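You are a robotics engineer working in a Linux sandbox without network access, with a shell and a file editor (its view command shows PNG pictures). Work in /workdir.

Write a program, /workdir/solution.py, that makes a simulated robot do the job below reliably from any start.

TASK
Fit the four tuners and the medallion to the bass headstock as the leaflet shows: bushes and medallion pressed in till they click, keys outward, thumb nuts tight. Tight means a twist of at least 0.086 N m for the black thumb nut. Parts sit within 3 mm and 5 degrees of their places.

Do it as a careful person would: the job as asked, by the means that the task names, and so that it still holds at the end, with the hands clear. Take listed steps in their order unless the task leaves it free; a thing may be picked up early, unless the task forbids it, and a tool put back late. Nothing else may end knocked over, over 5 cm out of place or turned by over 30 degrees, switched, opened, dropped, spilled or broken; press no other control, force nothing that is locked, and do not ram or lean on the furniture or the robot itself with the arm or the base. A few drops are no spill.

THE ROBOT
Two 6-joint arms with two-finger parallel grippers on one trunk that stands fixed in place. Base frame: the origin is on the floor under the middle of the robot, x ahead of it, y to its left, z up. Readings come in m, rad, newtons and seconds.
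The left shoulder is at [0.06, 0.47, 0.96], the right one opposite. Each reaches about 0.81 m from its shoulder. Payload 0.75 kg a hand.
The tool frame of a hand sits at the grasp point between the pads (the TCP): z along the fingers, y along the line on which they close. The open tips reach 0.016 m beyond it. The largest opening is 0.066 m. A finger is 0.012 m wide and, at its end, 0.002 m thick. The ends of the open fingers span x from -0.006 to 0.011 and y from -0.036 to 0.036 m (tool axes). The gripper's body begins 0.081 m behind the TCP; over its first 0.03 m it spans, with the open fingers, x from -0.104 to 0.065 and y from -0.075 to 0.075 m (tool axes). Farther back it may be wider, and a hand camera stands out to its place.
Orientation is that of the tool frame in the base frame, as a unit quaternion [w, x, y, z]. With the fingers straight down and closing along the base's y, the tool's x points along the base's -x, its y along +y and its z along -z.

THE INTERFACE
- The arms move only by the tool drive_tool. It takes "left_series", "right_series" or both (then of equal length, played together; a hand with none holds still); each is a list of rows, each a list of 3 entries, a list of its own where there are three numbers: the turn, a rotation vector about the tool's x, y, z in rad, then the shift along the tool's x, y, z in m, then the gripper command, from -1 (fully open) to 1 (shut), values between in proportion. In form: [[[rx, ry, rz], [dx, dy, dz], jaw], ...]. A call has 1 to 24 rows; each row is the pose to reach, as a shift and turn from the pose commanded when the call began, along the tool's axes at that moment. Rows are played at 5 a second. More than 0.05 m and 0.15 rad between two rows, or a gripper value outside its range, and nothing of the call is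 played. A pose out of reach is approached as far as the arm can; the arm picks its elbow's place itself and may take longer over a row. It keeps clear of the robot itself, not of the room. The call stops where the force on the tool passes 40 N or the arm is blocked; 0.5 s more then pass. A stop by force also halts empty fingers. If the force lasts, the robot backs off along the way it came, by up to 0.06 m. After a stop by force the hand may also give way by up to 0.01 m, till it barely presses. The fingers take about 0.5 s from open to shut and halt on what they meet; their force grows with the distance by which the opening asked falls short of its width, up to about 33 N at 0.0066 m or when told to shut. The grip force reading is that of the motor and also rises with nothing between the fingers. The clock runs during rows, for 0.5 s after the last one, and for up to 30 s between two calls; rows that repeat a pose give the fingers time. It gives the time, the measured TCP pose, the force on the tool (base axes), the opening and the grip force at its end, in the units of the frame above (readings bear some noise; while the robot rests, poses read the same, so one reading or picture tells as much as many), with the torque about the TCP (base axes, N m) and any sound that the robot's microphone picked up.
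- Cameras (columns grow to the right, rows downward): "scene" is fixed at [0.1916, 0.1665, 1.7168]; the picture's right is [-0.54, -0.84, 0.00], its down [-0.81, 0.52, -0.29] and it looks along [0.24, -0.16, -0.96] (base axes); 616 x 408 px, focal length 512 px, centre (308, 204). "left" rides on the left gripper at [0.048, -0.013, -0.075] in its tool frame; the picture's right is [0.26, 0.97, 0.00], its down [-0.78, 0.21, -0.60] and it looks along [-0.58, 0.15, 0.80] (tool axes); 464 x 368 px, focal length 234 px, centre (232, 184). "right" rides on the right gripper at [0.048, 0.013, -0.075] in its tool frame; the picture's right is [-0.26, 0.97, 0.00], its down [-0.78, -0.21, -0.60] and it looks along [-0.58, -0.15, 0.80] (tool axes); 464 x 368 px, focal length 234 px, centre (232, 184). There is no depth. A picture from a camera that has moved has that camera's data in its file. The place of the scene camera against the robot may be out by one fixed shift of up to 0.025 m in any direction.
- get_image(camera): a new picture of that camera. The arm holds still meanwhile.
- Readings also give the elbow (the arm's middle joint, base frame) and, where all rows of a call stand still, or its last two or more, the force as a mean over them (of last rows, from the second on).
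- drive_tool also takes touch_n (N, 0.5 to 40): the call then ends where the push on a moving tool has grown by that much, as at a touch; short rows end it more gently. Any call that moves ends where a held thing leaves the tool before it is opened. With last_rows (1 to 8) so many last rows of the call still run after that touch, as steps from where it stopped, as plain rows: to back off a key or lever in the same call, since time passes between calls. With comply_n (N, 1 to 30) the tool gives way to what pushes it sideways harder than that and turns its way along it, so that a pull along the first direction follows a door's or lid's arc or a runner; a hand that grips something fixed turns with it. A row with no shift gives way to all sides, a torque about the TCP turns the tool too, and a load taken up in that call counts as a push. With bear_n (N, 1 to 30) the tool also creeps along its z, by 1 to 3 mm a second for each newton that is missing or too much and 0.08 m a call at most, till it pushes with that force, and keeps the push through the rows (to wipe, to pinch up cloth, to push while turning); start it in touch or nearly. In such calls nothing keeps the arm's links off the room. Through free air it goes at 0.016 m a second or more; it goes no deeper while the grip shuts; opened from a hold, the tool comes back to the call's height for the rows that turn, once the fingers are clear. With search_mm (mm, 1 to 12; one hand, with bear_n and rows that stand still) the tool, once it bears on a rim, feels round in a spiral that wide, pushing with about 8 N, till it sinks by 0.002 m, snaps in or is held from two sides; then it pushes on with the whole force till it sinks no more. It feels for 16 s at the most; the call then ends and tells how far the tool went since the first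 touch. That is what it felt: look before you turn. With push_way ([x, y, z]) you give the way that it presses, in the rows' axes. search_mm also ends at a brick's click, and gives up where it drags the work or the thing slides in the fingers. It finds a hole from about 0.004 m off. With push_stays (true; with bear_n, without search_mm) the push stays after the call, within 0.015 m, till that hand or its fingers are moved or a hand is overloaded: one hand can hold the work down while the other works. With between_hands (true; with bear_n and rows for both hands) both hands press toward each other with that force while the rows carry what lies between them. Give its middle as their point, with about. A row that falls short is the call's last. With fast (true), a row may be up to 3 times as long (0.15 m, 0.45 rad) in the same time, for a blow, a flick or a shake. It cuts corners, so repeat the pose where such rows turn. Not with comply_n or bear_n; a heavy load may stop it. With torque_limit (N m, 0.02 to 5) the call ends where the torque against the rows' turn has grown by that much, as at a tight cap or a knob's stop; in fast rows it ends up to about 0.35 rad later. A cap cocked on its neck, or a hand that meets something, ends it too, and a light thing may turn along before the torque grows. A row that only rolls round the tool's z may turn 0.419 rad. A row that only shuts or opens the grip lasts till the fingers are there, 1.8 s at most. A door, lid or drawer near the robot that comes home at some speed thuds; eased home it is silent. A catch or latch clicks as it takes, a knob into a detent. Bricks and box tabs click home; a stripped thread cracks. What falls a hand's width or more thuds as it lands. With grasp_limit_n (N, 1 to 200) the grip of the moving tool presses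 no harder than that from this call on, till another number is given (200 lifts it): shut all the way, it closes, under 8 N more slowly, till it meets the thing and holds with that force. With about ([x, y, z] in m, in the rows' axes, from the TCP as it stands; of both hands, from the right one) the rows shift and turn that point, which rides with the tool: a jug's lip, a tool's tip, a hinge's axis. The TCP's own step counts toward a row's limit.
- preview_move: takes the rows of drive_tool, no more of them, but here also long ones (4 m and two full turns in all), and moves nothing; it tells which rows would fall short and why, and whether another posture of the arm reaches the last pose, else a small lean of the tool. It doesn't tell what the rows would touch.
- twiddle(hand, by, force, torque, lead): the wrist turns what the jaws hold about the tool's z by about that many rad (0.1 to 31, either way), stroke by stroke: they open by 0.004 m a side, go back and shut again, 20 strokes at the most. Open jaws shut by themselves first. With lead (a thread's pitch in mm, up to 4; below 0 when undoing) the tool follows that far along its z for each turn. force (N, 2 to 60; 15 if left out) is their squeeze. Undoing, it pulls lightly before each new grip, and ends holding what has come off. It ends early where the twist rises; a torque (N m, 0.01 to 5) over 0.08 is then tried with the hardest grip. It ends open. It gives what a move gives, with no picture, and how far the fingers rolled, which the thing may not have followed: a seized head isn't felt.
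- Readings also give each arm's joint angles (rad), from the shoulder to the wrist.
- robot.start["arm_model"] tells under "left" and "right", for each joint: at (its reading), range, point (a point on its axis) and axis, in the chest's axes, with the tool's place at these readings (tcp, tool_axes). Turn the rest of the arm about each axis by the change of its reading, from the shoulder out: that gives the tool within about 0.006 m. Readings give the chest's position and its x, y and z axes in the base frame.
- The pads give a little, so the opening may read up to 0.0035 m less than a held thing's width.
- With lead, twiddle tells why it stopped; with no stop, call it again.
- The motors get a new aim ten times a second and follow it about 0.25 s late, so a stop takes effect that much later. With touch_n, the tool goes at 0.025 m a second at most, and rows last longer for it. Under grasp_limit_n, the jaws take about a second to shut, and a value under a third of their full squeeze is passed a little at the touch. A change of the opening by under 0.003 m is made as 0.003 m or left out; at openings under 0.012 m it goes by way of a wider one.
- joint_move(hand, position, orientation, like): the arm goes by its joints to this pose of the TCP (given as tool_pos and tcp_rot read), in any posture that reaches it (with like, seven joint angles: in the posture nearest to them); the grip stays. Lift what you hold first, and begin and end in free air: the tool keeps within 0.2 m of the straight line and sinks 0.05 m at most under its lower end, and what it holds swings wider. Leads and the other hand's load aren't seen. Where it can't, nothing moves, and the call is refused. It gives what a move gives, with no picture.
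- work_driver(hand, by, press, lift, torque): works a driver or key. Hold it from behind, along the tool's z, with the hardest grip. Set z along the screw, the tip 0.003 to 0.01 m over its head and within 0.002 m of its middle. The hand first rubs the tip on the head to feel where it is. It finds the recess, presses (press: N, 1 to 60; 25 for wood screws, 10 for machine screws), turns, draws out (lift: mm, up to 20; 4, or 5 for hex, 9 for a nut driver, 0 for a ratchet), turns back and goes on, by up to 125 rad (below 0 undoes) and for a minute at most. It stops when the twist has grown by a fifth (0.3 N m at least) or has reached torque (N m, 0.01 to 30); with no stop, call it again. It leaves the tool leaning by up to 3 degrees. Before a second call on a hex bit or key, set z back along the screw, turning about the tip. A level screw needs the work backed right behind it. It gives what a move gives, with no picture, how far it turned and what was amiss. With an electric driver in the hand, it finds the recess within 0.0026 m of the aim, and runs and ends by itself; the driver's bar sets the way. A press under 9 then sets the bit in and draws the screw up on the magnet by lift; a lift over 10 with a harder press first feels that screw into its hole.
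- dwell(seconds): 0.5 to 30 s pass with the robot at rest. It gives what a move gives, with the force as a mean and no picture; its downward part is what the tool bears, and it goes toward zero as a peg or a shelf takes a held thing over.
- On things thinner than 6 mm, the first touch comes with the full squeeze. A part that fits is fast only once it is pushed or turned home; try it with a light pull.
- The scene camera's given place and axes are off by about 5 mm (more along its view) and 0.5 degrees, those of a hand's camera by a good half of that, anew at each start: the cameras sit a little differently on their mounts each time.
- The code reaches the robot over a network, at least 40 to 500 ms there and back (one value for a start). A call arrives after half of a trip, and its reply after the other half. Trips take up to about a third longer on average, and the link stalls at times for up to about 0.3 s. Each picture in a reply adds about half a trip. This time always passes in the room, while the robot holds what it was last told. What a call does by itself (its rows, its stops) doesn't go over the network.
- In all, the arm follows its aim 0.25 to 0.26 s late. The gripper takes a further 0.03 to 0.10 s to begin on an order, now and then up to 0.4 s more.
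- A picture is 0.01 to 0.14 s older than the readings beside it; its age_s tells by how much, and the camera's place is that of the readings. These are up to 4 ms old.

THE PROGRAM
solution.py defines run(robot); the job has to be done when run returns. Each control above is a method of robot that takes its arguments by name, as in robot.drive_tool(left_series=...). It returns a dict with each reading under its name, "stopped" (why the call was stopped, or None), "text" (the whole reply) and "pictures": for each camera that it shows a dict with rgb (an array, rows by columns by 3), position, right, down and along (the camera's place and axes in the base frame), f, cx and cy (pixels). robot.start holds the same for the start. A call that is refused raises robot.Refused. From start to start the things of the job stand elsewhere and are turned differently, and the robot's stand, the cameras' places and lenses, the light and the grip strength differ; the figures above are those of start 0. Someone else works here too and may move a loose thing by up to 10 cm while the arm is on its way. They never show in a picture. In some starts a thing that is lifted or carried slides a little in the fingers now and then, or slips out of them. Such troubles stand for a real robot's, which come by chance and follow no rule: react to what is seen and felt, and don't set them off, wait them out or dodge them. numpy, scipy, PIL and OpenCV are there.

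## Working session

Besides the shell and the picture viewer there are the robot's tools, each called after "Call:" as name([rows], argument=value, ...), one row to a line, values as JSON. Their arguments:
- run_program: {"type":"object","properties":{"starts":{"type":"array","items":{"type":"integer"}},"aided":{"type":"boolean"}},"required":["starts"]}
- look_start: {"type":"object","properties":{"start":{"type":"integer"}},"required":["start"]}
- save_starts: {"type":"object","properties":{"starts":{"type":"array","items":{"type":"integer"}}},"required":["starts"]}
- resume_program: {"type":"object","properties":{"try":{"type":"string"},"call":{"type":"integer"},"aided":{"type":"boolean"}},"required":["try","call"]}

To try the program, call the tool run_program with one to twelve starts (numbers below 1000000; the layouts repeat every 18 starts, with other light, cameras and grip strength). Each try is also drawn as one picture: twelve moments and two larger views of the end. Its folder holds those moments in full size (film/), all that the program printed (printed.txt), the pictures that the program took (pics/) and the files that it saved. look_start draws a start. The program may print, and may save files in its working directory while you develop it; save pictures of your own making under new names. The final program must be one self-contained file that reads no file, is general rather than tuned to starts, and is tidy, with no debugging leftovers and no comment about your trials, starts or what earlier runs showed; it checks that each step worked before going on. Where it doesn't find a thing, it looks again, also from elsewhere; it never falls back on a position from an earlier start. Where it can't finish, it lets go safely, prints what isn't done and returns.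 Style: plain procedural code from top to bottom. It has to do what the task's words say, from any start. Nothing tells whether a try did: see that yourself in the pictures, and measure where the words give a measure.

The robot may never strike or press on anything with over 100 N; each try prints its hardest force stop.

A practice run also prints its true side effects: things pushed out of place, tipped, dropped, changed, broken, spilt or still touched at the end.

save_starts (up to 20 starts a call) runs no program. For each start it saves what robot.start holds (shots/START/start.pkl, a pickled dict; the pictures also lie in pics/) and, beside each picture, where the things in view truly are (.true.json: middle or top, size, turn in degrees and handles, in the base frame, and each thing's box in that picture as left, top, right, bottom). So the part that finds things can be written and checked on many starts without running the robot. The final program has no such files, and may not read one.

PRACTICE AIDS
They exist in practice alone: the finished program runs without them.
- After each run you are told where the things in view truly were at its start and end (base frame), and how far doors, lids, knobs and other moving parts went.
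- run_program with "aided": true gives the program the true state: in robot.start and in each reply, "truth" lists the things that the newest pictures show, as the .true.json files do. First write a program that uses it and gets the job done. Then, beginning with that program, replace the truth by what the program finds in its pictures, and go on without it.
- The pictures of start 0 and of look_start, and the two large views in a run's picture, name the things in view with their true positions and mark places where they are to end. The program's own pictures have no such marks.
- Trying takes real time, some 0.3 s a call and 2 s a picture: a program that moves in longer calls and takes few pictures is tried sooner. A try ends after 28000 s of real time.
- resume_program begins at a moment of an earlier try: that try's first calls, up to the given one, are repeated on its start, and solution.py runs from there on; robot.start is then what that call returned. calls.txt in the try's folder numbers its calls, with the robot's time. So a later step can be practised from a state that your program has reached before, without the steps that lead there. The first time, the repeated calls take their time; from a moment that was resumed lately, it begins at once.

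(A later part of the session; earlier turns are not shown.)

```bash
cd /workdir; python dev/final.py; cp solution.py dev/final_079.py; sed -n 1,420p solution.py
```

```text
unused {'run'} lines 1892 long []
"""Fits the bushes, tuner plates, thumb nuts, string posts and the medallion to the bass headstock."""
import cv2
import numpy as np
from scipy.interpolate import CubicSpline
from scipy.spatial.transform import Rotation

MM = 0.001
DEG = np.pi / 180
UP = np.array([0.0, 0.0, 1.0])
HANDS = ("left", "right")

# ---------------------------------------------------------------- the arms

SHOULDER = {"left": np.array([0.06, 0.47, 0.96]), "right": np.array([0.06, -0.47, 0.96])}
SIDE = {"left": 1, "right": -1}
JOINT_SIGNS = {"left": np.array([-1, 1, 1, -1, 1, -1]), "right": np.ones(6)}
UPPER_ARM = np.array([0.0595, 0.0, 0.3])
FOREARM = 0.3
HAND_LENGTH = 0.1997
REACH = 0.592
EASY_REACH = 0.57
STIFFNESS = np.array([300, 230, 200, 60, 70, 20])
FULL_GAP = 0.066

# Points of the tool frame: between the fingertips' middles, their rear corners, the spots
# with which they press when they lean, the pads' ends, and the underside of a leaning hand's body.
TIP = np.array([3.5, 0, 15.8]) * MM
HEEL = np.array([-0.5, 0, 15.8]) * MM
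SOLE = np.array([-2.7, 0, 15.2]) * MM
PAD = np.array([3.3, 0, 13]) * MM
HUMP = np.array([-104, 0, -95]) * MM

state = {}


def rot_y(angle):
    c, s = np.cos(angle), np.sin(angle)
    return np.array([[c, 0, s], [0, 1, 0], [-s, 0, c]])


def rot_z(angle):
    c, s = np.cos(angle), np.sin(angle)
    return np.array([[c, -s, 0], [s, c, 0], [0, 0, 1]])


def rot(vector):
    return cv2.Rodrigues(np.array(vector, float))[0]


def rotvec(matrix):
    return Rotation.from_matrix(matrix).as_rotvec()


def norm(vector):
    return np.linalg.norm(vector, axis=-1)


def wrap(angle):
    return (angle + np.pi) % (2 * np.pi) - np.pi


def other_than(hand):
    return HANDS[hand == "left"]


def nearer_hand(place):
    return min(HANDS, key=lambda hand: norm(place - SHOULDER[hand]))


def chain(hand, q):
    """The TCP's place and axes at the joint angles q, and its Jacobian."""
    frames = [rot_z(q[0])]
    for turn, angle in zip((rot_y, rot_y, rot_z, rot_y, rot_z), q[1:]):
        frames.append(frames[-1] @ turn(angle))
    elbow = SHOULDER[hand] + frames[1] @ UPPER_ARM
    wrist = elbow + frames[2][:, 2] * FOREARM
    place = wrist + frames[5][:, 2] * HAND_LENGTH
    axes = np.array([frame[:, k] for frame, k in zip(frames, (2, 1, 1, 2, 1, 2))])
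    pivots = np.array([SHOULDER[hand], SHOULDER[hand], elbow, wrist, wrist, wrist])
    return place, frames[5], np.vstack([np.cross(axes, place - pivots).T, axes.T])


def forward(hand, q):
    return chain(hand, q)[:2]


def wrist_of(hand, place, axes):
    return place - axes[:, 2] * HAND_LENGTH - SHOULDER[hand]


def inverse(hand, place, axes):
    wrist = wrist_of(hand, place, axes)
    upper, crank = norm(UPPER_ARM), np.arctan2(UPPER_ARM[0], UPPER_ARM[2])
    bend = np.arccos(np.clip((wrist @ wrist - upper**2 - FOREARM**2) / (2 * upper * FOREARM), -1, 1))
    waist = np.arctan2(wrist[1], wrist[0])
    lift = (np.arctan2(norm(wrist[:2]), wrist[2]) - crank
            - np.arctan2(FOREARM * np.sin(bend), upper + FOREARM * np.cos(bend)))
    m = (rot_z(waist) @ rot_y(lift + bend + crank)).T @ axes
    return np.array([waist, lift, bend + crank, np.arctan2(m[1, 2], m[0, 2]),
                     np.arccos(np.clip(m[2, 2], -1, 1)), np.arctan2(m[2, 1], -m[2, 0])])


def bearing(hand, place):
    return np.arctan2(place[1] - SHOULDER[hand][1], place[0] - SHOULDER[hand][0])


def attitude(heading, lean, roll):
    """Tool axes: fingers down, leaning by lean toward heading, rolled about themselves."""
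    return rot_z(heading) @ rot_y(np.pi - lean) @ rot_z(roll)


def flipped(hand, place, lean):
    """The working attitude: leaning outward with the camera outermost, where it looks straight down."""
    return attitude(bearing(hand, place) - SIDE[hand] * 16 * DEG, lean, np.pi)


# ---------------------------------------------------------------- moving

def listen(reply):
    """Counts the parts that are heard to click home, less those that pop out."""
    heard = str(reply.get("heard"))
    state["clicks"] += ("snap" in heard or "click" in heard) - ("pop" in heard)
    return reply


def note(reply):
    state["reading"] = listen(reply)


def reading(hand, name):
    return np.array(state["reading"][f"{hand}_{name}"])


def read_joints(hand):
    """The joint angles, refined by the finer reading of the TCP's pose."""
    q = np.delete(reading(hand, "joint angles"), 2) * JOINT_SIGNS[hand]
    place, axes, jacobian = chain(hand, q)
    read_axes = Rotation.from_quat(np.roll(reading(hand, "tcp_rot"), -1)).as_matrix()
    miss = np.r_[reading(hand, "tool_pos") - place, rotvec(read_axes @ axes.T)]
    weighted = jacobian.T * np.repeat([100, 1], 3)
    return q + np.linalg.solve(weighted @ jacobian + np.eye(6), weighted @ miss)


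def true_joints(hand):
    return read_joints(hand) + state["errors"][hand][:6]


def tool(hand):
    """Where the TCP truly is."""
    return forward(hand, true_joints(hand))


def aim(hand):
    """The true joint angles that the arm was last told to take."""
    return inverse(hand, *state["told"][hand]) + state["errors"][hand][:6]


def steer(hand, q, way=0.0, force=np.zeros(3)):
    """The aim that brings the soft joints to q, each coming the given way, while the TCP pushes with force."""
    load = 21.7 * (rot_y(q[1]) @ UPPER_ARM)[0] + 12.9 * FOREARM * np.sin(q[1] + q[2])
    sag = np.array([0, 2.43 * load, 10, 0, -1, 0]) * 1e-3 + state["drift"][hand]
    friction = np.array([2.2, 4.3 + 1.28 * abs(load), 6.5, 2, 2, 1]) * 1e-3
    return q - sag + friction * np.clip(way / 1e-3, -1, 1) + force @ chain(hand, q)[2][:3] / STIFFNESS


def jaw_for(hand):
    return float(np.clip(1 - 2 * state["gap"][hand] / FULL_GAP, -1, 1))


def reset_aim(hand):
    """Tells the arm to stay where it is, so that its aim is known again; where it may not, it backs off first."""
    robot = state["robot"]
    for _ in range(6):
        place, axes = state["told"][hand] = forward(hand, steer(hand, read_joints(hand)))
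        orientation = np.roll(Rotation.from_matrix(axes).as_quat(), 1)
        try:
            return note(robot.joint_move(hand=hand, position=place.tolist(), orientation=orientation.tolist()))
        except robot.Refused:
            shift = (0.01 * UP + 0.02 * (SHOULDER[hand] - place)) @ axes
            note(robot.drive_tool(**{f"{hand}_series": [[[0, 0, 0], shift.tolist(), jaw_for(hand)]]}))
    raise RuntimeError(f"the {hand} arm is stuck")


def stride(hand, a, b, pace):
    """How many rows it takes from one set of joint angles to another."""
    if np.allclose(a[:5], b[:5]):
        return abs(a[5] - b[5]) / 0.4
    (start, frame), (place, axes) = forward(hand, a), forward(hand, b)
    return max(norm(place - start) / pace, norm(rotvec(frame.T @ axes)) / 0.14)


def play(hand, aims, gap=None, **options):
    """Drives the arm through a list of aims; tells why it stopped, if it did."""
    if gap is not None:
        state["gap"][hand] = gap
    jaw, poses, to_read = jaw_for(hand), [], np.array([aim(hand)] + aims) - state["errors"][hand][:6]
    for a, b in zip(to_read, to_read[1:]):
        poses += [forward(hand, q) for q in np.linspace(a, b, int(stride(hand, a, b, 0.047)) + 2)[1:]]
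    for first in range(0, len(poses), 24):
        (start, frame), batch = state["told"][hand], poses[first:first + 24]
        rows = [[rotvec(frame.T @ axes).tolist(), (frame.T @ (place - start)).tolist(), jaw] for place, axes in batch]
        try:
            note(state["robot"].drive_tool(**{f"{hand}_series": rows}, **options))
        except state["robot"].Refused as refusal:
            raise RuntimeError(f"a move was refused: {refusal}") from refusal
        state["told"][hand] = batch[-1]
        stopped = state["reading"]["stopped"]
        if stopped:
            for either in sorted(HANDS, key=lambda either: either != hand):
                reset_aim(either)
            return stopped
    return None


def follow(hand, path, pace, learning=0.0, push=0.0, **options):
    """Follows path, which gives true joint angles for 0 to 1, in rows no longer than pace, and rests at its end.

    In free air, the share learning of what the joints miss goes into later aims. In touch, it bears down with push.
    """
    count = int(4.2 * max(stride(hand, path(s), path(s + 0.25), pace) for s in (0, 0.25, 0.5, 0.75))) + 1
    stations = [path(s) for s in np.linspace(0, 1, count + 1)]
    aims = [steer(hand, b, (b - a) * count, -UP * push) for a, b in zip(stations, stations[1:])]
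    stopped = play(hand, aims + [aims[-1], steer(hand, stations[-1], 0, -UP * push)], **options)
    if stopped:
        raise RuntimeError(stopped)
    if norm(tool(hand)[0] - forward(hand, stations[-1])[0]) > 0.02:
        reset_aim(hand)
        raise RuntimeError(f"the {hand} hand is not where it was sent")
    lesson = learning * np.clip(true_joints(hand) - stations[-1], -0.006, 0.006)
    state["drift"][hand] = np.clip(state["drift"][hand] + lesson, -0.01, 0.01)


def lowest_tip(hand, q):
    """The height of the lower fingertip at the joint angles q, were the fingers wide open."""
    place, axes = forward(hand, q)
    return (place + axes @ TIP)[2] - abs(axes[2, 1]) * FULL_GAP / 2


def swing(hand, place, axes, **options):
    """Goes to a pose by the joints, in a slight arc, so that the fingers don't dip on the way."""
    start, goal = true_joints(hand), inverse(hand, place, axes)
    first, last = lowest_tip(hand, start), lowest_tip(hand, goal)
    arc = 0.012 * min(abs(goal - start).max(), 1)**2

    def path(s):
        q = start + (goal - start) * s
        dip = first + (last - first) * s + arc * np.sin(np.pi * s) - lowest_tip(hand, q)
        q[1] += max(dip, 0) / chain(hand, q)[2][2, 1]
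        return q

    follow(hand, path, 0.044, 0.15, **options)


def where(hand, point):
    """Where a point of the tool is."""
    place, axes = tool(hand)
    return place + axes @ point


def slide(hand, point, place, axes=None, pace=0.012, **options):
    """Takes a point of the tool to a place in a straight line, while the tool turns to axes."""
    here, now = where(hand, point), tool(hand)[1]
    turn = np.zeros(3) if axes is None else rotvec(axes @ now.T)

    def path(s):
        frame = rot(turn * s) @ now
        return inverse(hand, here + (place - here) * s - frame @ point, frame)

    follow(hand, path, pace, **options)


def nudge(hand, point, shift, turn=0.0, **options):
    """Shifts a point of the tool a little by the shoulder and the wrist alone, which step the finest."""
    q = true_joints(hand)
    _, axes, jacobian = chain(hand, q)
    moves = jacobian[:3] + np.cross(jacobian[3:].T, axes @ point).T
    change, used = np.zeros(6), [1, 3, 4, 5]
    change[used] = np.linalg.solve(np.vstack([moves, jacobian[5]])[:, used], np.r_[shift, turn])
    change /= max(abs(change).max() / 0.12, 1)
    follow(hand, lambda s: q + change * s, 0.004, **options)


def settle(hand, point, place, within, height, tries=8):
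    """Nudges a point of the tool till it is about within a distance of a place and a height of its level."""
    for leeway in np.linspace(1, 1.7, tries):
        miss = place - where(hand, point)
        if norm(miss[:2]) < within * leeway and abs(miss[2]) < height * leeway:
            break
        nudge(hand, point, miss, learning=0.25)


def set_gap(hand, gap, **options):
    play(hand, [aim(hand)], gap, **options)
    return float(reading(hand, "finger_gap"))


# ---------------------------------------------------------------- shapes
# A shape is a list of edge points, each with its outward normal, its tangent and the colour
# in which the inside exceeds the outside. A thing's pose is a 4 x 4 matrix.

BRIGHT = np.array([0.4, 0.5, 0.1])
DARK = -BRIGHT
ANY = np.zeros(3)


def curve(points, tangents, z, tint):
    """A level outline in mm, running anticlockwise round its inside."""
    tangents = np.c_[tangents / norm(tangents)[:, None], np.zeros(len(points))]
    points = np.c_[points, np.full(len(points), z)] * MM
    return np.stack([points, np.cross(tangents, UP), tangents, np.tile(tint, (len(points), 1))], 1)


def ring(radius, tint, centre=(0, 0), z=0, count=32):
    angles = np.arange(count) * 2 * np.pi / count
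    spokes = np.c_[np.cos(angles), np.sin(angles)]
    return curve(centre + spokes * radius, spokes[:, ::-1] * [-1, 1] * radius, z, tint)


def line(a, b, tint, z=0, count=12):
    return curve(np.linspace(a, b, count), np.tile(np.subtract(b, a), (count, 1)), z, tint)


def smooth_outline(points, tint, z=0):
    lengths = np.r_[0, np.cumsum(norm(np.diff(points, axis=0)))]
    spline, along = CubicSpline(lengths, points), np.arange(2, lengths[-1] - 2, 3)
    return curve(spline(along), spline(along, 1), z, tint)


def pose_at(place, axes=np.eye(3)):
    return np.block([[axes, np.reshape(place, (3, 1))], [np.zeros(3), 1]])


def posed(shape, pose):
    result = shape.copy()
    result[:, :3] = shape[:, :3] @ pose[:3, :3].T
    result[:, 0] += pose[:3, 3]
    return result


def spot_on(pose, x=0, y=0, z=0):
    """The place of a thing's point, given in mm along its own axes."""
    return pose[:3] @ [x * MM, y * MM, z * MM, 1]


def turn_of(pose):
    return np.arctan2(pose[1, 0], pose[0, 0])


def moved(pose, step):
    """A pose shifted by the first three numbers and turned about its origin by the last three."""
    return pose_at(spot_on(pose) + step[:3], rot(step[3:]) @ pose[:3, :3])


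HOLES = np.array([[21, 25], [21, -45], [-21, 45], [-21, -25]])
HOLE_RADIUS = 8.85
MEDALLION_HOLE = np.array([0, -87])
HEAD_OUTLINE = smooth_outline([
    (-21, -104.2), (-22.7, -93.9), (-26.5, -86.5), (-33.8, -80.1), (-38.7, -72.5), (-41.1, -62.5), (-41.9, -50),
    (-42.4, -25), (-42.6, 0), (-42.6, 30), (-42.9, 50), (-43, 60), (-42.3, 68.8), (-39.7, 76.2), (-34.5, 80.8),
    (-26.3, 82.5), (-15.1, 80.7), (-3.7, 80.2), (6.2, 81.8), (16.2, 83.6), (27.5, 82.4), (34.4, 79.8), (39.6, 74.9),
    (42.1, 68.7), (43.1, 60), (42.9, 50), (42.6, 30), (42.6, 0), (42.6, -25), (42.3, -50), (41.6, -62.5),
    (38.9, -72.8), (33.2, -81), (26.4, -87), (22.6, -94), (20.9, -104.2)], ANY)
HOLE_RINGS = {tuple(hole): ring(HOLE_RADIUS, DARK, hole) for hole in HOLES}
HOLE_RINGS[tuple(MEDALLION_HOLE)] = ring(2.8, DARK, MEDALLION_HOLE, count=12)
ALL_HOLES = np.concatenate(list(HOLE_RINGS.values()))
BARE_HEAD = np.r_[HEAD_OUTLINE, ALL_HOLES]

STUD_OFFSET = 23.05
STUD_HEIGHT = 14
WORM = (0, -16.5, 6.5)
KEY_EDGE = np.array([(-14, 4), (-11, 9.6), (-6.5, 14.6), (0, 16.5), (7, 13.6), (11.8, 7.3)])
KEY_MIDDLE = np.array([49, -16.5, 7.5])
KEY_OUTLINE = smooth_outline(np.r_[KEY_EDGE * [1, -1], [(13.3, 0)], KEY_EDGE[::-1]], ANY)
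KEY = np.r_[KEY_OUTLINE, line((-33, -2.2), (-18, -2.2), ANY, -1, 8), line((-18, 2.2), (-33, 2.2), ANY, -1, 8)]
PLATE = np.concatenate([
    line((15, -10), (15, 28), ANY, count=16), line((11, 32), (-11, 32), ANY), line((-15, 28), (-15, -10), ANY, count=16),
    ring(9.2, ANY), ring(2.65, ANY, (0, STUD_OFFSET), count=12), posed(KEY_OUTLINE, pose_at(KEY_MIDDLE * MM))])

FINGER_EDGES = [((8.8, 3.38, 13.18), (14.98, 16.34, -16.9), 20),
                ((-2.61, 0.39, 11.63), (-24.25, 6.45, -46.97), 28),
                ((5.8, 0.04, 15.9), (1.26, 0.03, 15.7), 4)]
FINGER_BODIES = [[(8.2, 0, 16), (8.2, 2.2, 16), (-1.2, 0, 16), (-28, 7.5, -57), (20, 5.4, -38), (19.5, 25.8, -39),
                  (20, 34, -57), (20, 7, -57)],
                 [(x, y, z) for y in (6, 24.5) for x, z in ((20, -37), (26, -42), (29.6, -47.5), (29.5, -53), (15, -75))]]


def finger_shape(gap):
    rows = []
    for side in (1, -1):
        for a, b, count in FINGER_EDGES:
            for point in np.linspace(a, b, count):
                rows.append([(point + [0, gap / 2 / MM, 0]) * MM, point - [3, 4, -15], np.subtract(b, a), DARK]
                            * np.array([[1, side, 1]] * 3 + [[1, 1, 1]]))
    rows = np.array(rows)
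    rows[:, 1:3] /= norm(rows[:, 1:3])[..., None]
    return rows


# ---------------------------------------------------------------- pictures

def mount(hand):
    """The place and axes of a hand's camera in the tool frame."""
    errors = state["errors"][hand]
    along = np.array([-0.5766, 0.1545 * SIDE[hand], 0.8023])
    right = np.cross(along, UP) / norm(along[:2])
    return ([0.048, -0.0128 * SIDE[hand], -0.075] + errors[6:9],
            rot(errors[9:]) @ np.array([right, np.cross(along, right), along]).T)


def take(hand):
    picture = listen(state["robot"].get_image(camera=hand))["pictures"][hand]
    return {"hand": hand, "q": read_joints(hand), "gap": float(reading(hand, "finger_gap")), "slack": np.zeros(6),
            "rgb": cv2.GaussianBlur(np.asarray(picture["rgb"], np.float32), (0, 0), 0.7),
            "f": picture["f"], "centre": np.array([picture["cx"], picture["cy"]]) - 0.5}


def shot_chain(shot):
    return chain(shot["hand"], shot["q"] + state["errors"][shot["hand"]][:6] + shot["slack"])
```

```bash
cd /workdir; sed -n 420,850p solution.py
```

```text
def camera(shot):
    place, axes, _ = shot_chain(shot)
    offset, turn = mount(shot["hand"])
    return place + axes @ offset, axes @ turn


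def project(shot, eye, points):
    seen = (points - eye[0]) @ eye[1]
    return seen[..., :2] / np.maximum(seen[..., 2:], 0.004) * shot["f"] + shot["centre"]


def on_level(shot, pixels, z):
    """Where the rays through some pixels meet the height z."""
    origin, axes = camera(shot)
    rays = np.c_[(pixels - shot["centre"]) / shot["f"], np.ones(len(pixels))] @ axes.T
    return origin + rays * (z - origin[2]) / np.minimum(rays[:, 2:], -0.05)


def sample(image, pixels, how=cv2.INTER_LINEAR):
    return cv2.remap(image, pixels.astype(np.float32), None, how)


def clear_view(shot):
    """A mask of the pixels that the fingers leave free."""
    free = np.ones(shot["rgb"].shape[:2], np.uint8)
    for side in (1, -1):
        for body in FINGER_BODIES:
            corners = (np.array(body) * MM + [0, shot["gap"] / 2, 0]) * [1, side, 1]
            pixels = project(shot, mount(shot["hand"]), corners)
            cv2.fillConvexPoly(free, cv2.convexHull(pixels.round().astype(np.int32)), 0)
    return cv2.erode(free, np.ones((5, 5), np.uint8), borderValue=0)


def outline_pixels(shot, eye, shape):
    """A shape's points in a picture, with their outward normals there."""
    pixels = project(shot, eye, shape[:, 0])
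    across = (project(shot, eye, shape[:, 0] + shape[:, 2] * 1e-4) - pixels)[:, ::-1] * [1, -1]
    outward = project(shot, eye, shape[:, 0] + shape[:, 1] * 1e-4) - pixels
    return pixels, across * (np.sign(np.sum(across * outward, 1)) / (norm(across) + 1e-12))[:, None]


def trace(shot, eye, shape, reach, free):
    """Seeks each point's edge within reach pixels: gives the points found, their pixels and their normals."""
    pixels, normals = outline_pixels(shot, eye, shape)
    steps = np.arange(-reach - 1, reach + 1.01, 0.25)
    grid = pixels[:, None] + normals[:, None] * steps[:, None]
    colours = sample(shot["rgb"], grid, cv2.INTER_CUBIC)
    drop = colours[:, :-6] - colours[:, 6:]
    tints = shape[:, 3]
    strength = np.where(tints.any(1)[:, None], np.einsum("nsc,nc->ns", drop, tints), norm(drop) * 0.6)
    peak = strength[:, 1:-1].argmax(1) + 1
    before, best, after = (strength[np.arange(len(peak)), peak + k] for k in (-1, 0, 1))
    shift = steps[peak + 3] + 0.125 * (before - after) / np.minimum(before - 2 * best + after, -1e-9)
    found = (best >= before) & (best >= after) & (best > 6) & sample(free, grid, cv2.INTER_NEAREST).all(1)
    return found, (pixels + normals * shift[:, None])[found], normals[found]


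def misfit(shot, eye, points, pixels, normals):
    """How far points lie off their edges, in pixels, and how that grows as they shift."""
    seen = (points - eye[0]) @ eye[1]
    slope = np.c_[normals, -np.sum(normals * seen[:, :2], 1) / seen[:, 2]] * shot["f"] / seen[:, 2:]
    return np.sum((project(shot, eye, points) - pixels) * normals, 1), slope @ eye[1].T


def about(origin, points, slope):
    """How the misfit grows as the points shift together and turn about origin."""
    return np.c_[slope, np.cross(points - origin, slope)]


def trust(miss):
    """Weights that leave stray edges out of a fit."""
    scale = max(0.3, 2 * np.median(abs(miss))) if len(miss) else 1
    return 4 / (1 + (miss / scale)**2)


# ---------------------------------------------------------------- calibration

def calibrate_mount(hand, shots):
    """Finds how the camera sits on the hand from the outline of the fingers."""
    errors = state["errors"][hand]
    errors[6:] = 0
    first = shots[0]
    shape, eye = finger_shape(first["gap"]), mount(hand)
    normals = outline_pixels(first, eye, shape)[1] * 3
    shifts = np.mgrid[-11:12, -10:11, -14:15].reshape(3, -1).T * MM
    pixels = project(first, eye, shape[:, 0] - shifts[:, None])
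    light = np.log(first["rgb"] @ BRIGHT + 10)
    contrast = sample(light, pixels + normals) - sample(light, pixels - normals)
    errors[6:9] = shifts[np.clip(contrast, 0, 0.9).sum(1).argmax()]
    doubt = np.repeat([0.005, 0.005], 3)**-2.0
    inside = cv2.erode(np.ones(light.shape, np.uint8), np.ones((5, 5)), borderValue=0)
    for reach in (7, 5, 3, 2, 2):
        matrix, pull, eye = np.diag(doubt), doubt * errors[6:], mount(hand)
        for shot in shots:
            shape = finger_shape(shot["gap"])
            found, pixels, normals = trace(shot, eye, shape, reach, inside)
            miss, slope = misfit(shot, eye, shape[found, 0], pixels, normals)
            rows = -about(eye[0], shape[found, 0], slope)
            matrix += rows.T * trust(miss) @ rows
            pull += rows.T * trust(miss) @ miss
        errors[6:] -= np.linalg.solve(matrix, pull)


def dark_spots(shot):
    """The centres and radii, in pixels, of round dark spots on a light ground."""
    grey = shot["rgb"][..., :2].mean(2)
    ground = cv2.morphologyEx(grey, cv2.MORPH_CLOSE, np.ones((41, 41), np.uint8))
    spots = []
    for level in (0.62, 0.72, 0.52, 0.8):
        for contour in cv2.findContours((grey < level * ground).astype(np.uint8), cv2.RETR_LIST, cv2.CHAIN_APPROX_NONE)[0]:
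            if 18 <= len(contour) <= 160 and cv2.contourArea(contour, True) < 0:
                (x, y), (narrow, wide), _ = cv2.fitEllipse(contour)
                is_round = narrow > 0.5 * wide and abs(cv2.contourArea(contour) / (np.pi * narrow * wide / 4) - 1) < 0.04
                if is_round and all(np.hypot(x - a, y - b) > r for a, b, r in spots):
                    spots.append((x, y, wide / 2))
    return np.array(spots).reshape(-1, 3)


def spot_head(shot):
    """Finds the headstock by the pattern of its four holes: gives its pose and the holes' pixels, or None."""
    spots, eye = dark_spots(shot), camera(shot)
    flat = (on_level(shot, spots[:, :2], eye[0][2] - 1) - eye[0])[:, :2] @ [1, 1j]
    pattern = HOLES @ [1, 1j] * MM
    best, best_cost = None, np.inf
    for i, j in np.argwhere(~np.eye(len(spots), dtype=bool)):
        factor, middle = (flat[i] - flat[j]) / (pattern[1] - pattern[2]), (flat[i] + flat[j]) / 2
        drop = 1 / abs(factor)
        gaps = abs((middle + factor * pattern)[:, None] - flat) * drop
        if gaps.min(1).max() > 7 * MM:
            continue
        pose = pose_at(eye[0] + drop * np.array([middle.real, middle.imag, -1]), rot_z(np.angle(factor)))
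        holes = spots[gaps.argmin(1)]
        depths = (np.array([spot_on(pose, *hole) for hole in HOLES]) - eye[0]) @ eye[1][:, 2]
        if abs(holes[:, 2] * depths / shot["f"] / MM / HOLE_RADIUS - 1.03).max() > 0.3:
            continue
        probes = np.array([[spot_on(pose, x, y) for x in range(-12, 13, 4)] for y in (0, -100, 100)])
        face, neck, beyond = np.median(sample(shot["rgb"], project(shot, eye, probes)), 1)
        cost = gaps.min(1).max() / MM + (norm(neck - face) - norm(beyond - face)) / 10
        if cost < best_cost:
            best, best_cost = (pose, holes[:, :2]), cost
    return best


def adjust(shots):
    """Fits the joints' errors and the headstock's pose to all that the shots show of the headstock."""
    doubt = np.r_[np.tile([1, 1, 1, 3, 3, 3], 2) * DEG, 1, 1, 1, 1]**-2.0
    slack_doubt = (np.repeat([0.05, 0.15], 3) * DEG)**-2.0
    for _ in range(4):
        matrix = np.diag(doubt)
        pull = doubt * np.r_[state["errors"]["left"][:6], state["errors"]["right"][:6], np.zeros(4)]
        own_fits = []
        for shot in shots:
            marks, pixels, normals = shot["marks"]
            points = spot_on(state["head"]) + marks @ state["head"][:3, :3].T
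            place, _, jacobian = shot_chain(shot)
            miss, slope = misfit(shot, camera(shot), points, pixels, normals)
            weights = trust(miss)
            own = -about(place, points, slope) @ jacobian
            rows = np.c_[own * (shot["hand"] == "left"), own * (shot["hand"] == "right"),
                         about(spot_on(state["head"]), points, slope)[:, [0, 1, 2, 5]]]
            own_matrix = own.T * weights @ own + np.diag(slack_doubt)
            link = own.T * weights @ rows
            own_step = np.linalg.solve(own_matrix, own.T * weights @ miss + slack_doubt * shot["slack"])
            own_link = np.linalg.solve(own_matrix, link)
            matrix += rows.T * weights @ rows - link.T @ own_link
            pull += rows.T * weights @ miss - link.T @ own_step
            own_fits.append((own_step, own_link))
            shot["miss"] = miss
        step = -np.linalg.solve(matrix, pull)
        state["errors"]["left"][:6] += step[:6]
        state["errors"]["right"][:6] += step[6:12]
        state["head"] = moved(state["head"], np.r_[step[12:15], 0, 0, step[15]])
        for shot, (own_step, own_link) in zip(shots, own_fits):
            shot["slack"] -= own_step + own_link @ step


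def match_holes(shot):
    """Pairs the holes, where they are expected but for a common shift, with dark spots."""
    spots, eye = dark_spots(shot), camera(shot)
    places = np.array([spot_on(state["head"], *hole) for hole in HOLES])
    expected = project(shot, eye, places)
    radii = HOLE_RADIUS * MM * shot["f"] / ((places - eye[0]) @ eye[1][:, 2])
    shifts = spots[:, :2] - expected[:, None]
    alike = (abs(spots[:, 2] / radii[:, None] - 1.03) < 0.3) & (norm(shifts) < 50)
    pairings = [np.argwhere(alike & (norm(shifts - shift) < 0.8 * radii[:, None])) for shift in shifts[alike]]
    pairs = max(pairings, key=len, default=np.zeros((0, 2), int))
    return pairs[:, 0], spots[pairs[:, 1], :2]


def mark_holes(shot):
    """Notes where a shot shows the headstock's holes; tells whether it does."""
    sighting = spot_head(shot)
    if sighting and norm(spot_on(sighting[0]) - spot_on(state.setdefault("head", sighting[0]))) < 0.08:
        pose, pixels = sighting
        holes = np.arange(4)[::1 if abs(wrap(turn_of(pose) - turn_of(state["head"]))) < np.pi / 2 else -1]
    elif "head" in state:
        holes, pixels = match_holes(shot)
    else:
        return False
    marks = np.c_[HOLES * MM, np.zeros(4)][holes]
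    shot["marks"] = (np.repeat(marks, 2, 0), np.repeat(pixels, 2, 0), np.tile(np.eye(2), (len(holes), 1)))
    return len(holes) >= 3


def calibrate_arms(shots):
    for reach in (8, 4, 2, 2):
        for shot in shots:
            found, pixels, normals = trace(shot, camera(shot), posed(ALL_HOLES, state["head"]), reach, clear_view(shot))
            shot["marks"] = (ALL_HOLES[found, 0], pixels, normals)
        adjust(shots)


# ---------------------------------------------------------------- looking round

def reaching(hand, place, least=0.0, point=np.zeros(3), reach=EASY_REACH):
    """The working attitude with the least lean that brings a point of the tool to a place."""
    for lean in np.arange(least, 50 * DEG, DEG):
        axes = flipped(hand, place, lean)
        if norm(wrist_of(hand, place - axes @ point, axes)) <= reach:
            break
    return axes


def in_view(hand, distance, column=0.0):
    """The point of the tool frame that the camera shows just beyond the fingertips, at a distance."""
    offset, view = mount(hand)
    return offset + view @ [column, -0.37, 0.93] * distance


def viewpoint(hand, target, distance, lean=25 * DEG, turn=0.0, column=0.0):
    """The joint angles at which the camera shows target just beyond the fingertips."""
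    point = in_view(hand, distance, column)
    for extra in np.arange(0, 40 * DEG, DEG):
        axes = flipped(hand, target, lean + extra) @ rot_z(SIDE[hand] * turn)
        place = target - axes @ point
        axes = flipped(hand, place, lean + extra) @ rot_z(SIDE[hand] * turn)
        if norm(wrist_of(hand, target - axes @ point, axes)) <= REACH:
            break
    return inverse(hand, target - axes @ point, axes)


def look_at(hand, *view):
    call_in(hand)
    swing(hand, *forward(hand, viewpoint(hand, *view)), gap=FULL_GAP)
    return take(hand)


def look_across(hand, target, distance):
    """Takes three shots of a target between which only the first joint turns, so that they show heights truly."""
    call_in(hand)
    middle, shots = viewpoint(hand, target, distance), []
    step = np.eye(6)[0] * 0.2 * distance / norm((target - SHOULDER[hand])[:2])
    for count in (-1.3, -1, 0, 1):
        swing(hand, *forward(hand, middle + count * step), gap=FULL_GAP)
        if count >= -1:
            shots.append(take(hand))
    return shots


def look_from_side(hand, target):
    """Brings a hand's camera to where it sees the other hand's fingers from the side when they are at target."""
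    lean = flipped(other_than(hand), target, np.pi / 2)[:, 2]
    axes = attitude(np.arctan2(lean[1], lean[0]) - SIDE[hand] * np.pi / 2, 62 * DEG, np.pi)
    swing(hand, target - axes @ in_view(hand, 0.19), axes, gap=FULL_GAP)


def park(hand):
    """Moves a hand up and aside, out of the other's way."""
    place = SHOULDER[hand] + [0.34, -0.14 * SIDE[hand], 0.02]
    swing(hand, place, flipped(hand, place, 10 * DEG))


def call_in(hand):
    """Makes room for a hand."""
    if state["at work"] != hand:
        park(state["at work"])
    state["at work"] = hand


SEARCH_PLACES = np.array([(x, y, 0.99) for x in (0.48, 0.43, 0.52, 0.35) for y in (0.12, 0.17, 0.07, 0.24, 0.0, -0.08)])
HEAD_VIEWS = [(0.23, 22, 0, 0), (0.2, 40, 0, 0), (0.19, 25, 0, 0.4), (0.19, 25, 0, -0.4), (0.19, 10, 60, 0),
              (0.17, 0, 0, 0), (0.15, 28, 0, 0), (0.15, 12, 0, 0)]


def first_view(hand):
    """A shot that shows the headstock's holes, or None."""
    call_in(hand)
    for attempt, place in enumerate(SEARCH_PLACES):
        if "head" in state:
            shot = look_at(hand, spot_on(state["head"]), 0.24 - 0.02 * (attempt % 4), 27 * DEG, 0, 0.2 * np.sin(attempt))
        else:
            swing(hand, place, reaching(hand, place, 28 * DEG, reach=REACH))
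            shot = take(hand)
        calibrate_mount(hand, [shot])
        if mark_holes(shot):
            return shot
    return None


def slack_in(shot):
    """How far the joints have given way in the posture of a shot of the bare headstock."""
    rough = sweep([shot], BARE_HEAD, spot_on(state["head"]), 0.02, [turn_of(state["head"])])[0]
    seen = refine([shot], ALL_HOLES, rough, np.repeat([5 * MM, 1.5 * DEG], 3), (5, 3, 2, 2))
    pose = state["head"] @ np.linalg.inv(seen) @ pose_at(*shot_chain(shot)[:2])
    return wrap(inverse(shot["hand"], spot_on(pose), pose[:3, :3]) - shot["q"] - state["errors"][shot["hand"]][:6])


def find_headstock():
    """Finds the headstock and calibrates both arms on it."""
    shots, side_shots = [], []
    for hand in HANDS:
        own = [first_view(hand)]
        if own[0] is None:
            raise RuntimeError("the headstock is not to be seen")
        shots += own
        for distance, lean, turn, column in HEAD_VIEWS:
            adjust(shots)
            own.append(look_at(hand, spot_on(state["head"]), distance, lean * DEG, turn * DEG, column))
            if mark_holes(own[-1]):
                shots.append(own[-1])
        set_gap(hand, 22 * MM)
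        calibrate_mount(hand, own[::-1] + [take(hand)])
        adjust(shots)
        look_from_side(hand, spot_on(state["head"], z=45))
        side_shots.append(take(hand))
    state["head"] = max(state["head"], state["head"] @ pose_at(np.zeros(3), rot_z(np.pi)),
                        key=lambda pose: match(shots, posed(BARE_HEAD, pose)))
    calibrate_arms(shots)
    for shot in side_shots:
        state["side slack"][shot["hand"]] = slack_in(shot)


def edge_directions(image):
    """How clearly each pixel lies on an edge, as a complex number at twice the angle of the edge's normal."""
    slope = (cv2.Sobel(image, -1, 1, 0) + 1j * cv2.Sobel(image, -1, 0, 1)) / 8
    return np.sum(slope**2, 2) / (np.sum(abs(slope)**2, 2) + 60)


def edges_at(shot, pixels):
    if "edges" not in shot:
        edges = edge_directions(shot["rgb"])
        shot["edges"] = np.dstack([edges.real, edges.imag])
    return sample(shot["edges"], pixels) @ [1, 1j]


def match(shots, shape):
    """How well the edges in some shots run along a placed shape, where it is in view: 1 at the best."""
    total, count = 0, 0
    for shot in shots:
        pixels, normals = outline_pixels(shot, camera(shot), shape)
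        free = sample(clear_view(shot), pixels[None], cv2.INTER_NEAREST)
        total += np.sum(free * edges_at(shot, pixels[None]) * (normals @ [1, -1j])**2).real
        count += max(free.sum(), 0.4 * len(shape))
    return total / count


def sweep(shots, shape, centre, radius, turns=(0.0,), count=1):
    """The poses near centre, and at its height, at which a shape best matches the edges in some shots."""
    pitch = max(0.5 * MM, 0.8 * norm(centre - camera(shots[0])[0]) / shots[0]["f"])
    size = norm(shape[:, 0, :2]).max()
    half = int((radius + size) / pitch) + 6
    grid = centre + np.dstack([*np.meshgrid(*[np.arange(-half, half + 1)] * 2), np.zeros((2 * half + 1,) * 2)]) * pitch
    views = []
    for shot in shots:
        pixels = project(shot, camera(shot), grid)
        free = cv2.erode(sample(clear_view(shot), pixels, cv2.INTER_NEAREST), np.ones((3, 3)))
        views.append((shot, camera(shot), edge_directions(sample(shot["rgb"], pixels, cv2.INTER_CUBIC)) * free))
    best, best_turn = np.full(grid.shape[:2], -np.inf), np.zeros(grid.shape[:2])
    for turn in turns:
        model, score = posed(shape, pose_at(centre, rot_z(turn))), 0
        for shot, eye, edges in views:
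            flat = on_level(shot, project(shot, eye, model[:, 0]), centre[2]) - centre
            cells = (flat[:, :2] / pitch).round().astype(int)
            span = abs(cells).max()
            stencil = np.zeros((2 * span + 1,) * 2, np.complex64)
            np.add.at(stencil, (cells[:, 1] + span, cells[:, 0] + span), (model[:, 1, :2] @ [1, 1j])**2)
            score += cv2.filter2D(edges.real, -1, stencil.real) + cv2.filter2D(edges.imag, -1, stencil.imag)
        best_turn[score > best] = turn
        best = np.maximum(best, score)
    best[norm(grid - centre) > radius] = -np.inf
    found = []
    while len(found) < count and best.max() > -np.inf:
        cell = np.unravel_index(best.argmax(), best.shape)
        found.append(pose_at(grid[cell], rot_z(best_turn[cell])))
        best[norm(grid - grid[cell]) < min(size, 0.02)] = -np.inf
    return found


RESTING = np.r_[3 * MM, 3 * MM, 0.03 * MM, 0.05 * DEG, 0.05 * DEG, 5 * DEG]


def refine(shots, shape, pose, doubt=RESTING, reaches=(3, 2, 1.5)):
    """Fits a thing's pose to its edges in some shots, starting from a pose that is about right."""
    change, doubt = np.zeros(6), np.array(doubt)**-2.0
    views = [(shot, camera(shot), clear_view(shot)) for shot in shots]
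    for reach in reaches:
        matrix, pull, model = np.diag(doubt), doubt * change, posed(shape, moved(pose, change))
        for shot, eye, free in views:
            found, pixels, normals = trace(shot, eye, model, reach, free)
            miss, slope = misfit(shot, eye, model[found, 0], pixels, normals)
            rows = about(spot_on(pose) + change[:3], model[found, 0], slope)
            matrix += rows.T * trust(miss) @ rows
            pull += rows.T * trust(miss) @ miss
        change -= np.linalg.solve(matrix, pull)
    return moved(pose, change)


# ---------------------------------------------------------------- finding the parts
# A round part's pose is that of the middle of its top. Heights are in mm over the headstock's face.

TOPS = {"bush": -20, "nut": -7.5, "post": 8, "medallion": -22.5, "plate": -42.2}
LENGTHS = {"bush": 13.7, "nut": 19, "post": 49, "medallion": 10.5}
SHAPES = {"bush": np.r_[ring(7.0, DARK), ring(8.3, BRIGHT)],
          "nut": np.r_[ring(2.65, DARK, count=20), ring(8.2, ANY)],
          "post": np.r_[ring(5.05, ANY, count=20), ring(10.9, BRIGHT, count=37)],
          "medallion": np.r_[ring(7.8, DARK), ring(9.4, BRIGHT)],
          "plate": PLATE}
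STUDS = HOLES + np.sign(HOLES[:, :1]) * [0, STUD_OFFSET]
SEATS = {"bush": [(*hole, 2.9) for hole in HOLES[[2, 0, 3, 1]]],
         "plate": [(*hole, 1.8) for hole in HOLES],
         "nut": [(*stud, 22) for stud in STUDS[[0, 2, 1, 3]]],
         "post": [(*hole, 11.5) for hole in HOLES[[2, 0, 3, 1]]],
         "medallion": [(*MEDALLION_HOLE, 3.8)]}
PLATE_HAND = "left"
ALL_TURNS = np.arange(-180, 180, 3) * DEG
BENCH_VIEWS = [(x, y, 25) for y in range(-280, 300, 105) for x in (-170, -70, 30, 120) if x < 0 or y > x + 100]
BENCH_VIEWS += [(190, 210, 50)]
FIXED = np.r_[MM, MM, 0.1 * MM, 0.01 * DEG, 0.01 * DEG, 0.2 * DEG]
AFLOAT = np.r_[3 * MM, 3 * MM, 2 * MM, 0.05 * DEG, 0.05 * DEG, 5 * DEG]
HELD = np.r_[2 * MM, 2 * MM, 1 * MM, 2 * DEG, 2 * DEG, 3 * DEG]
```

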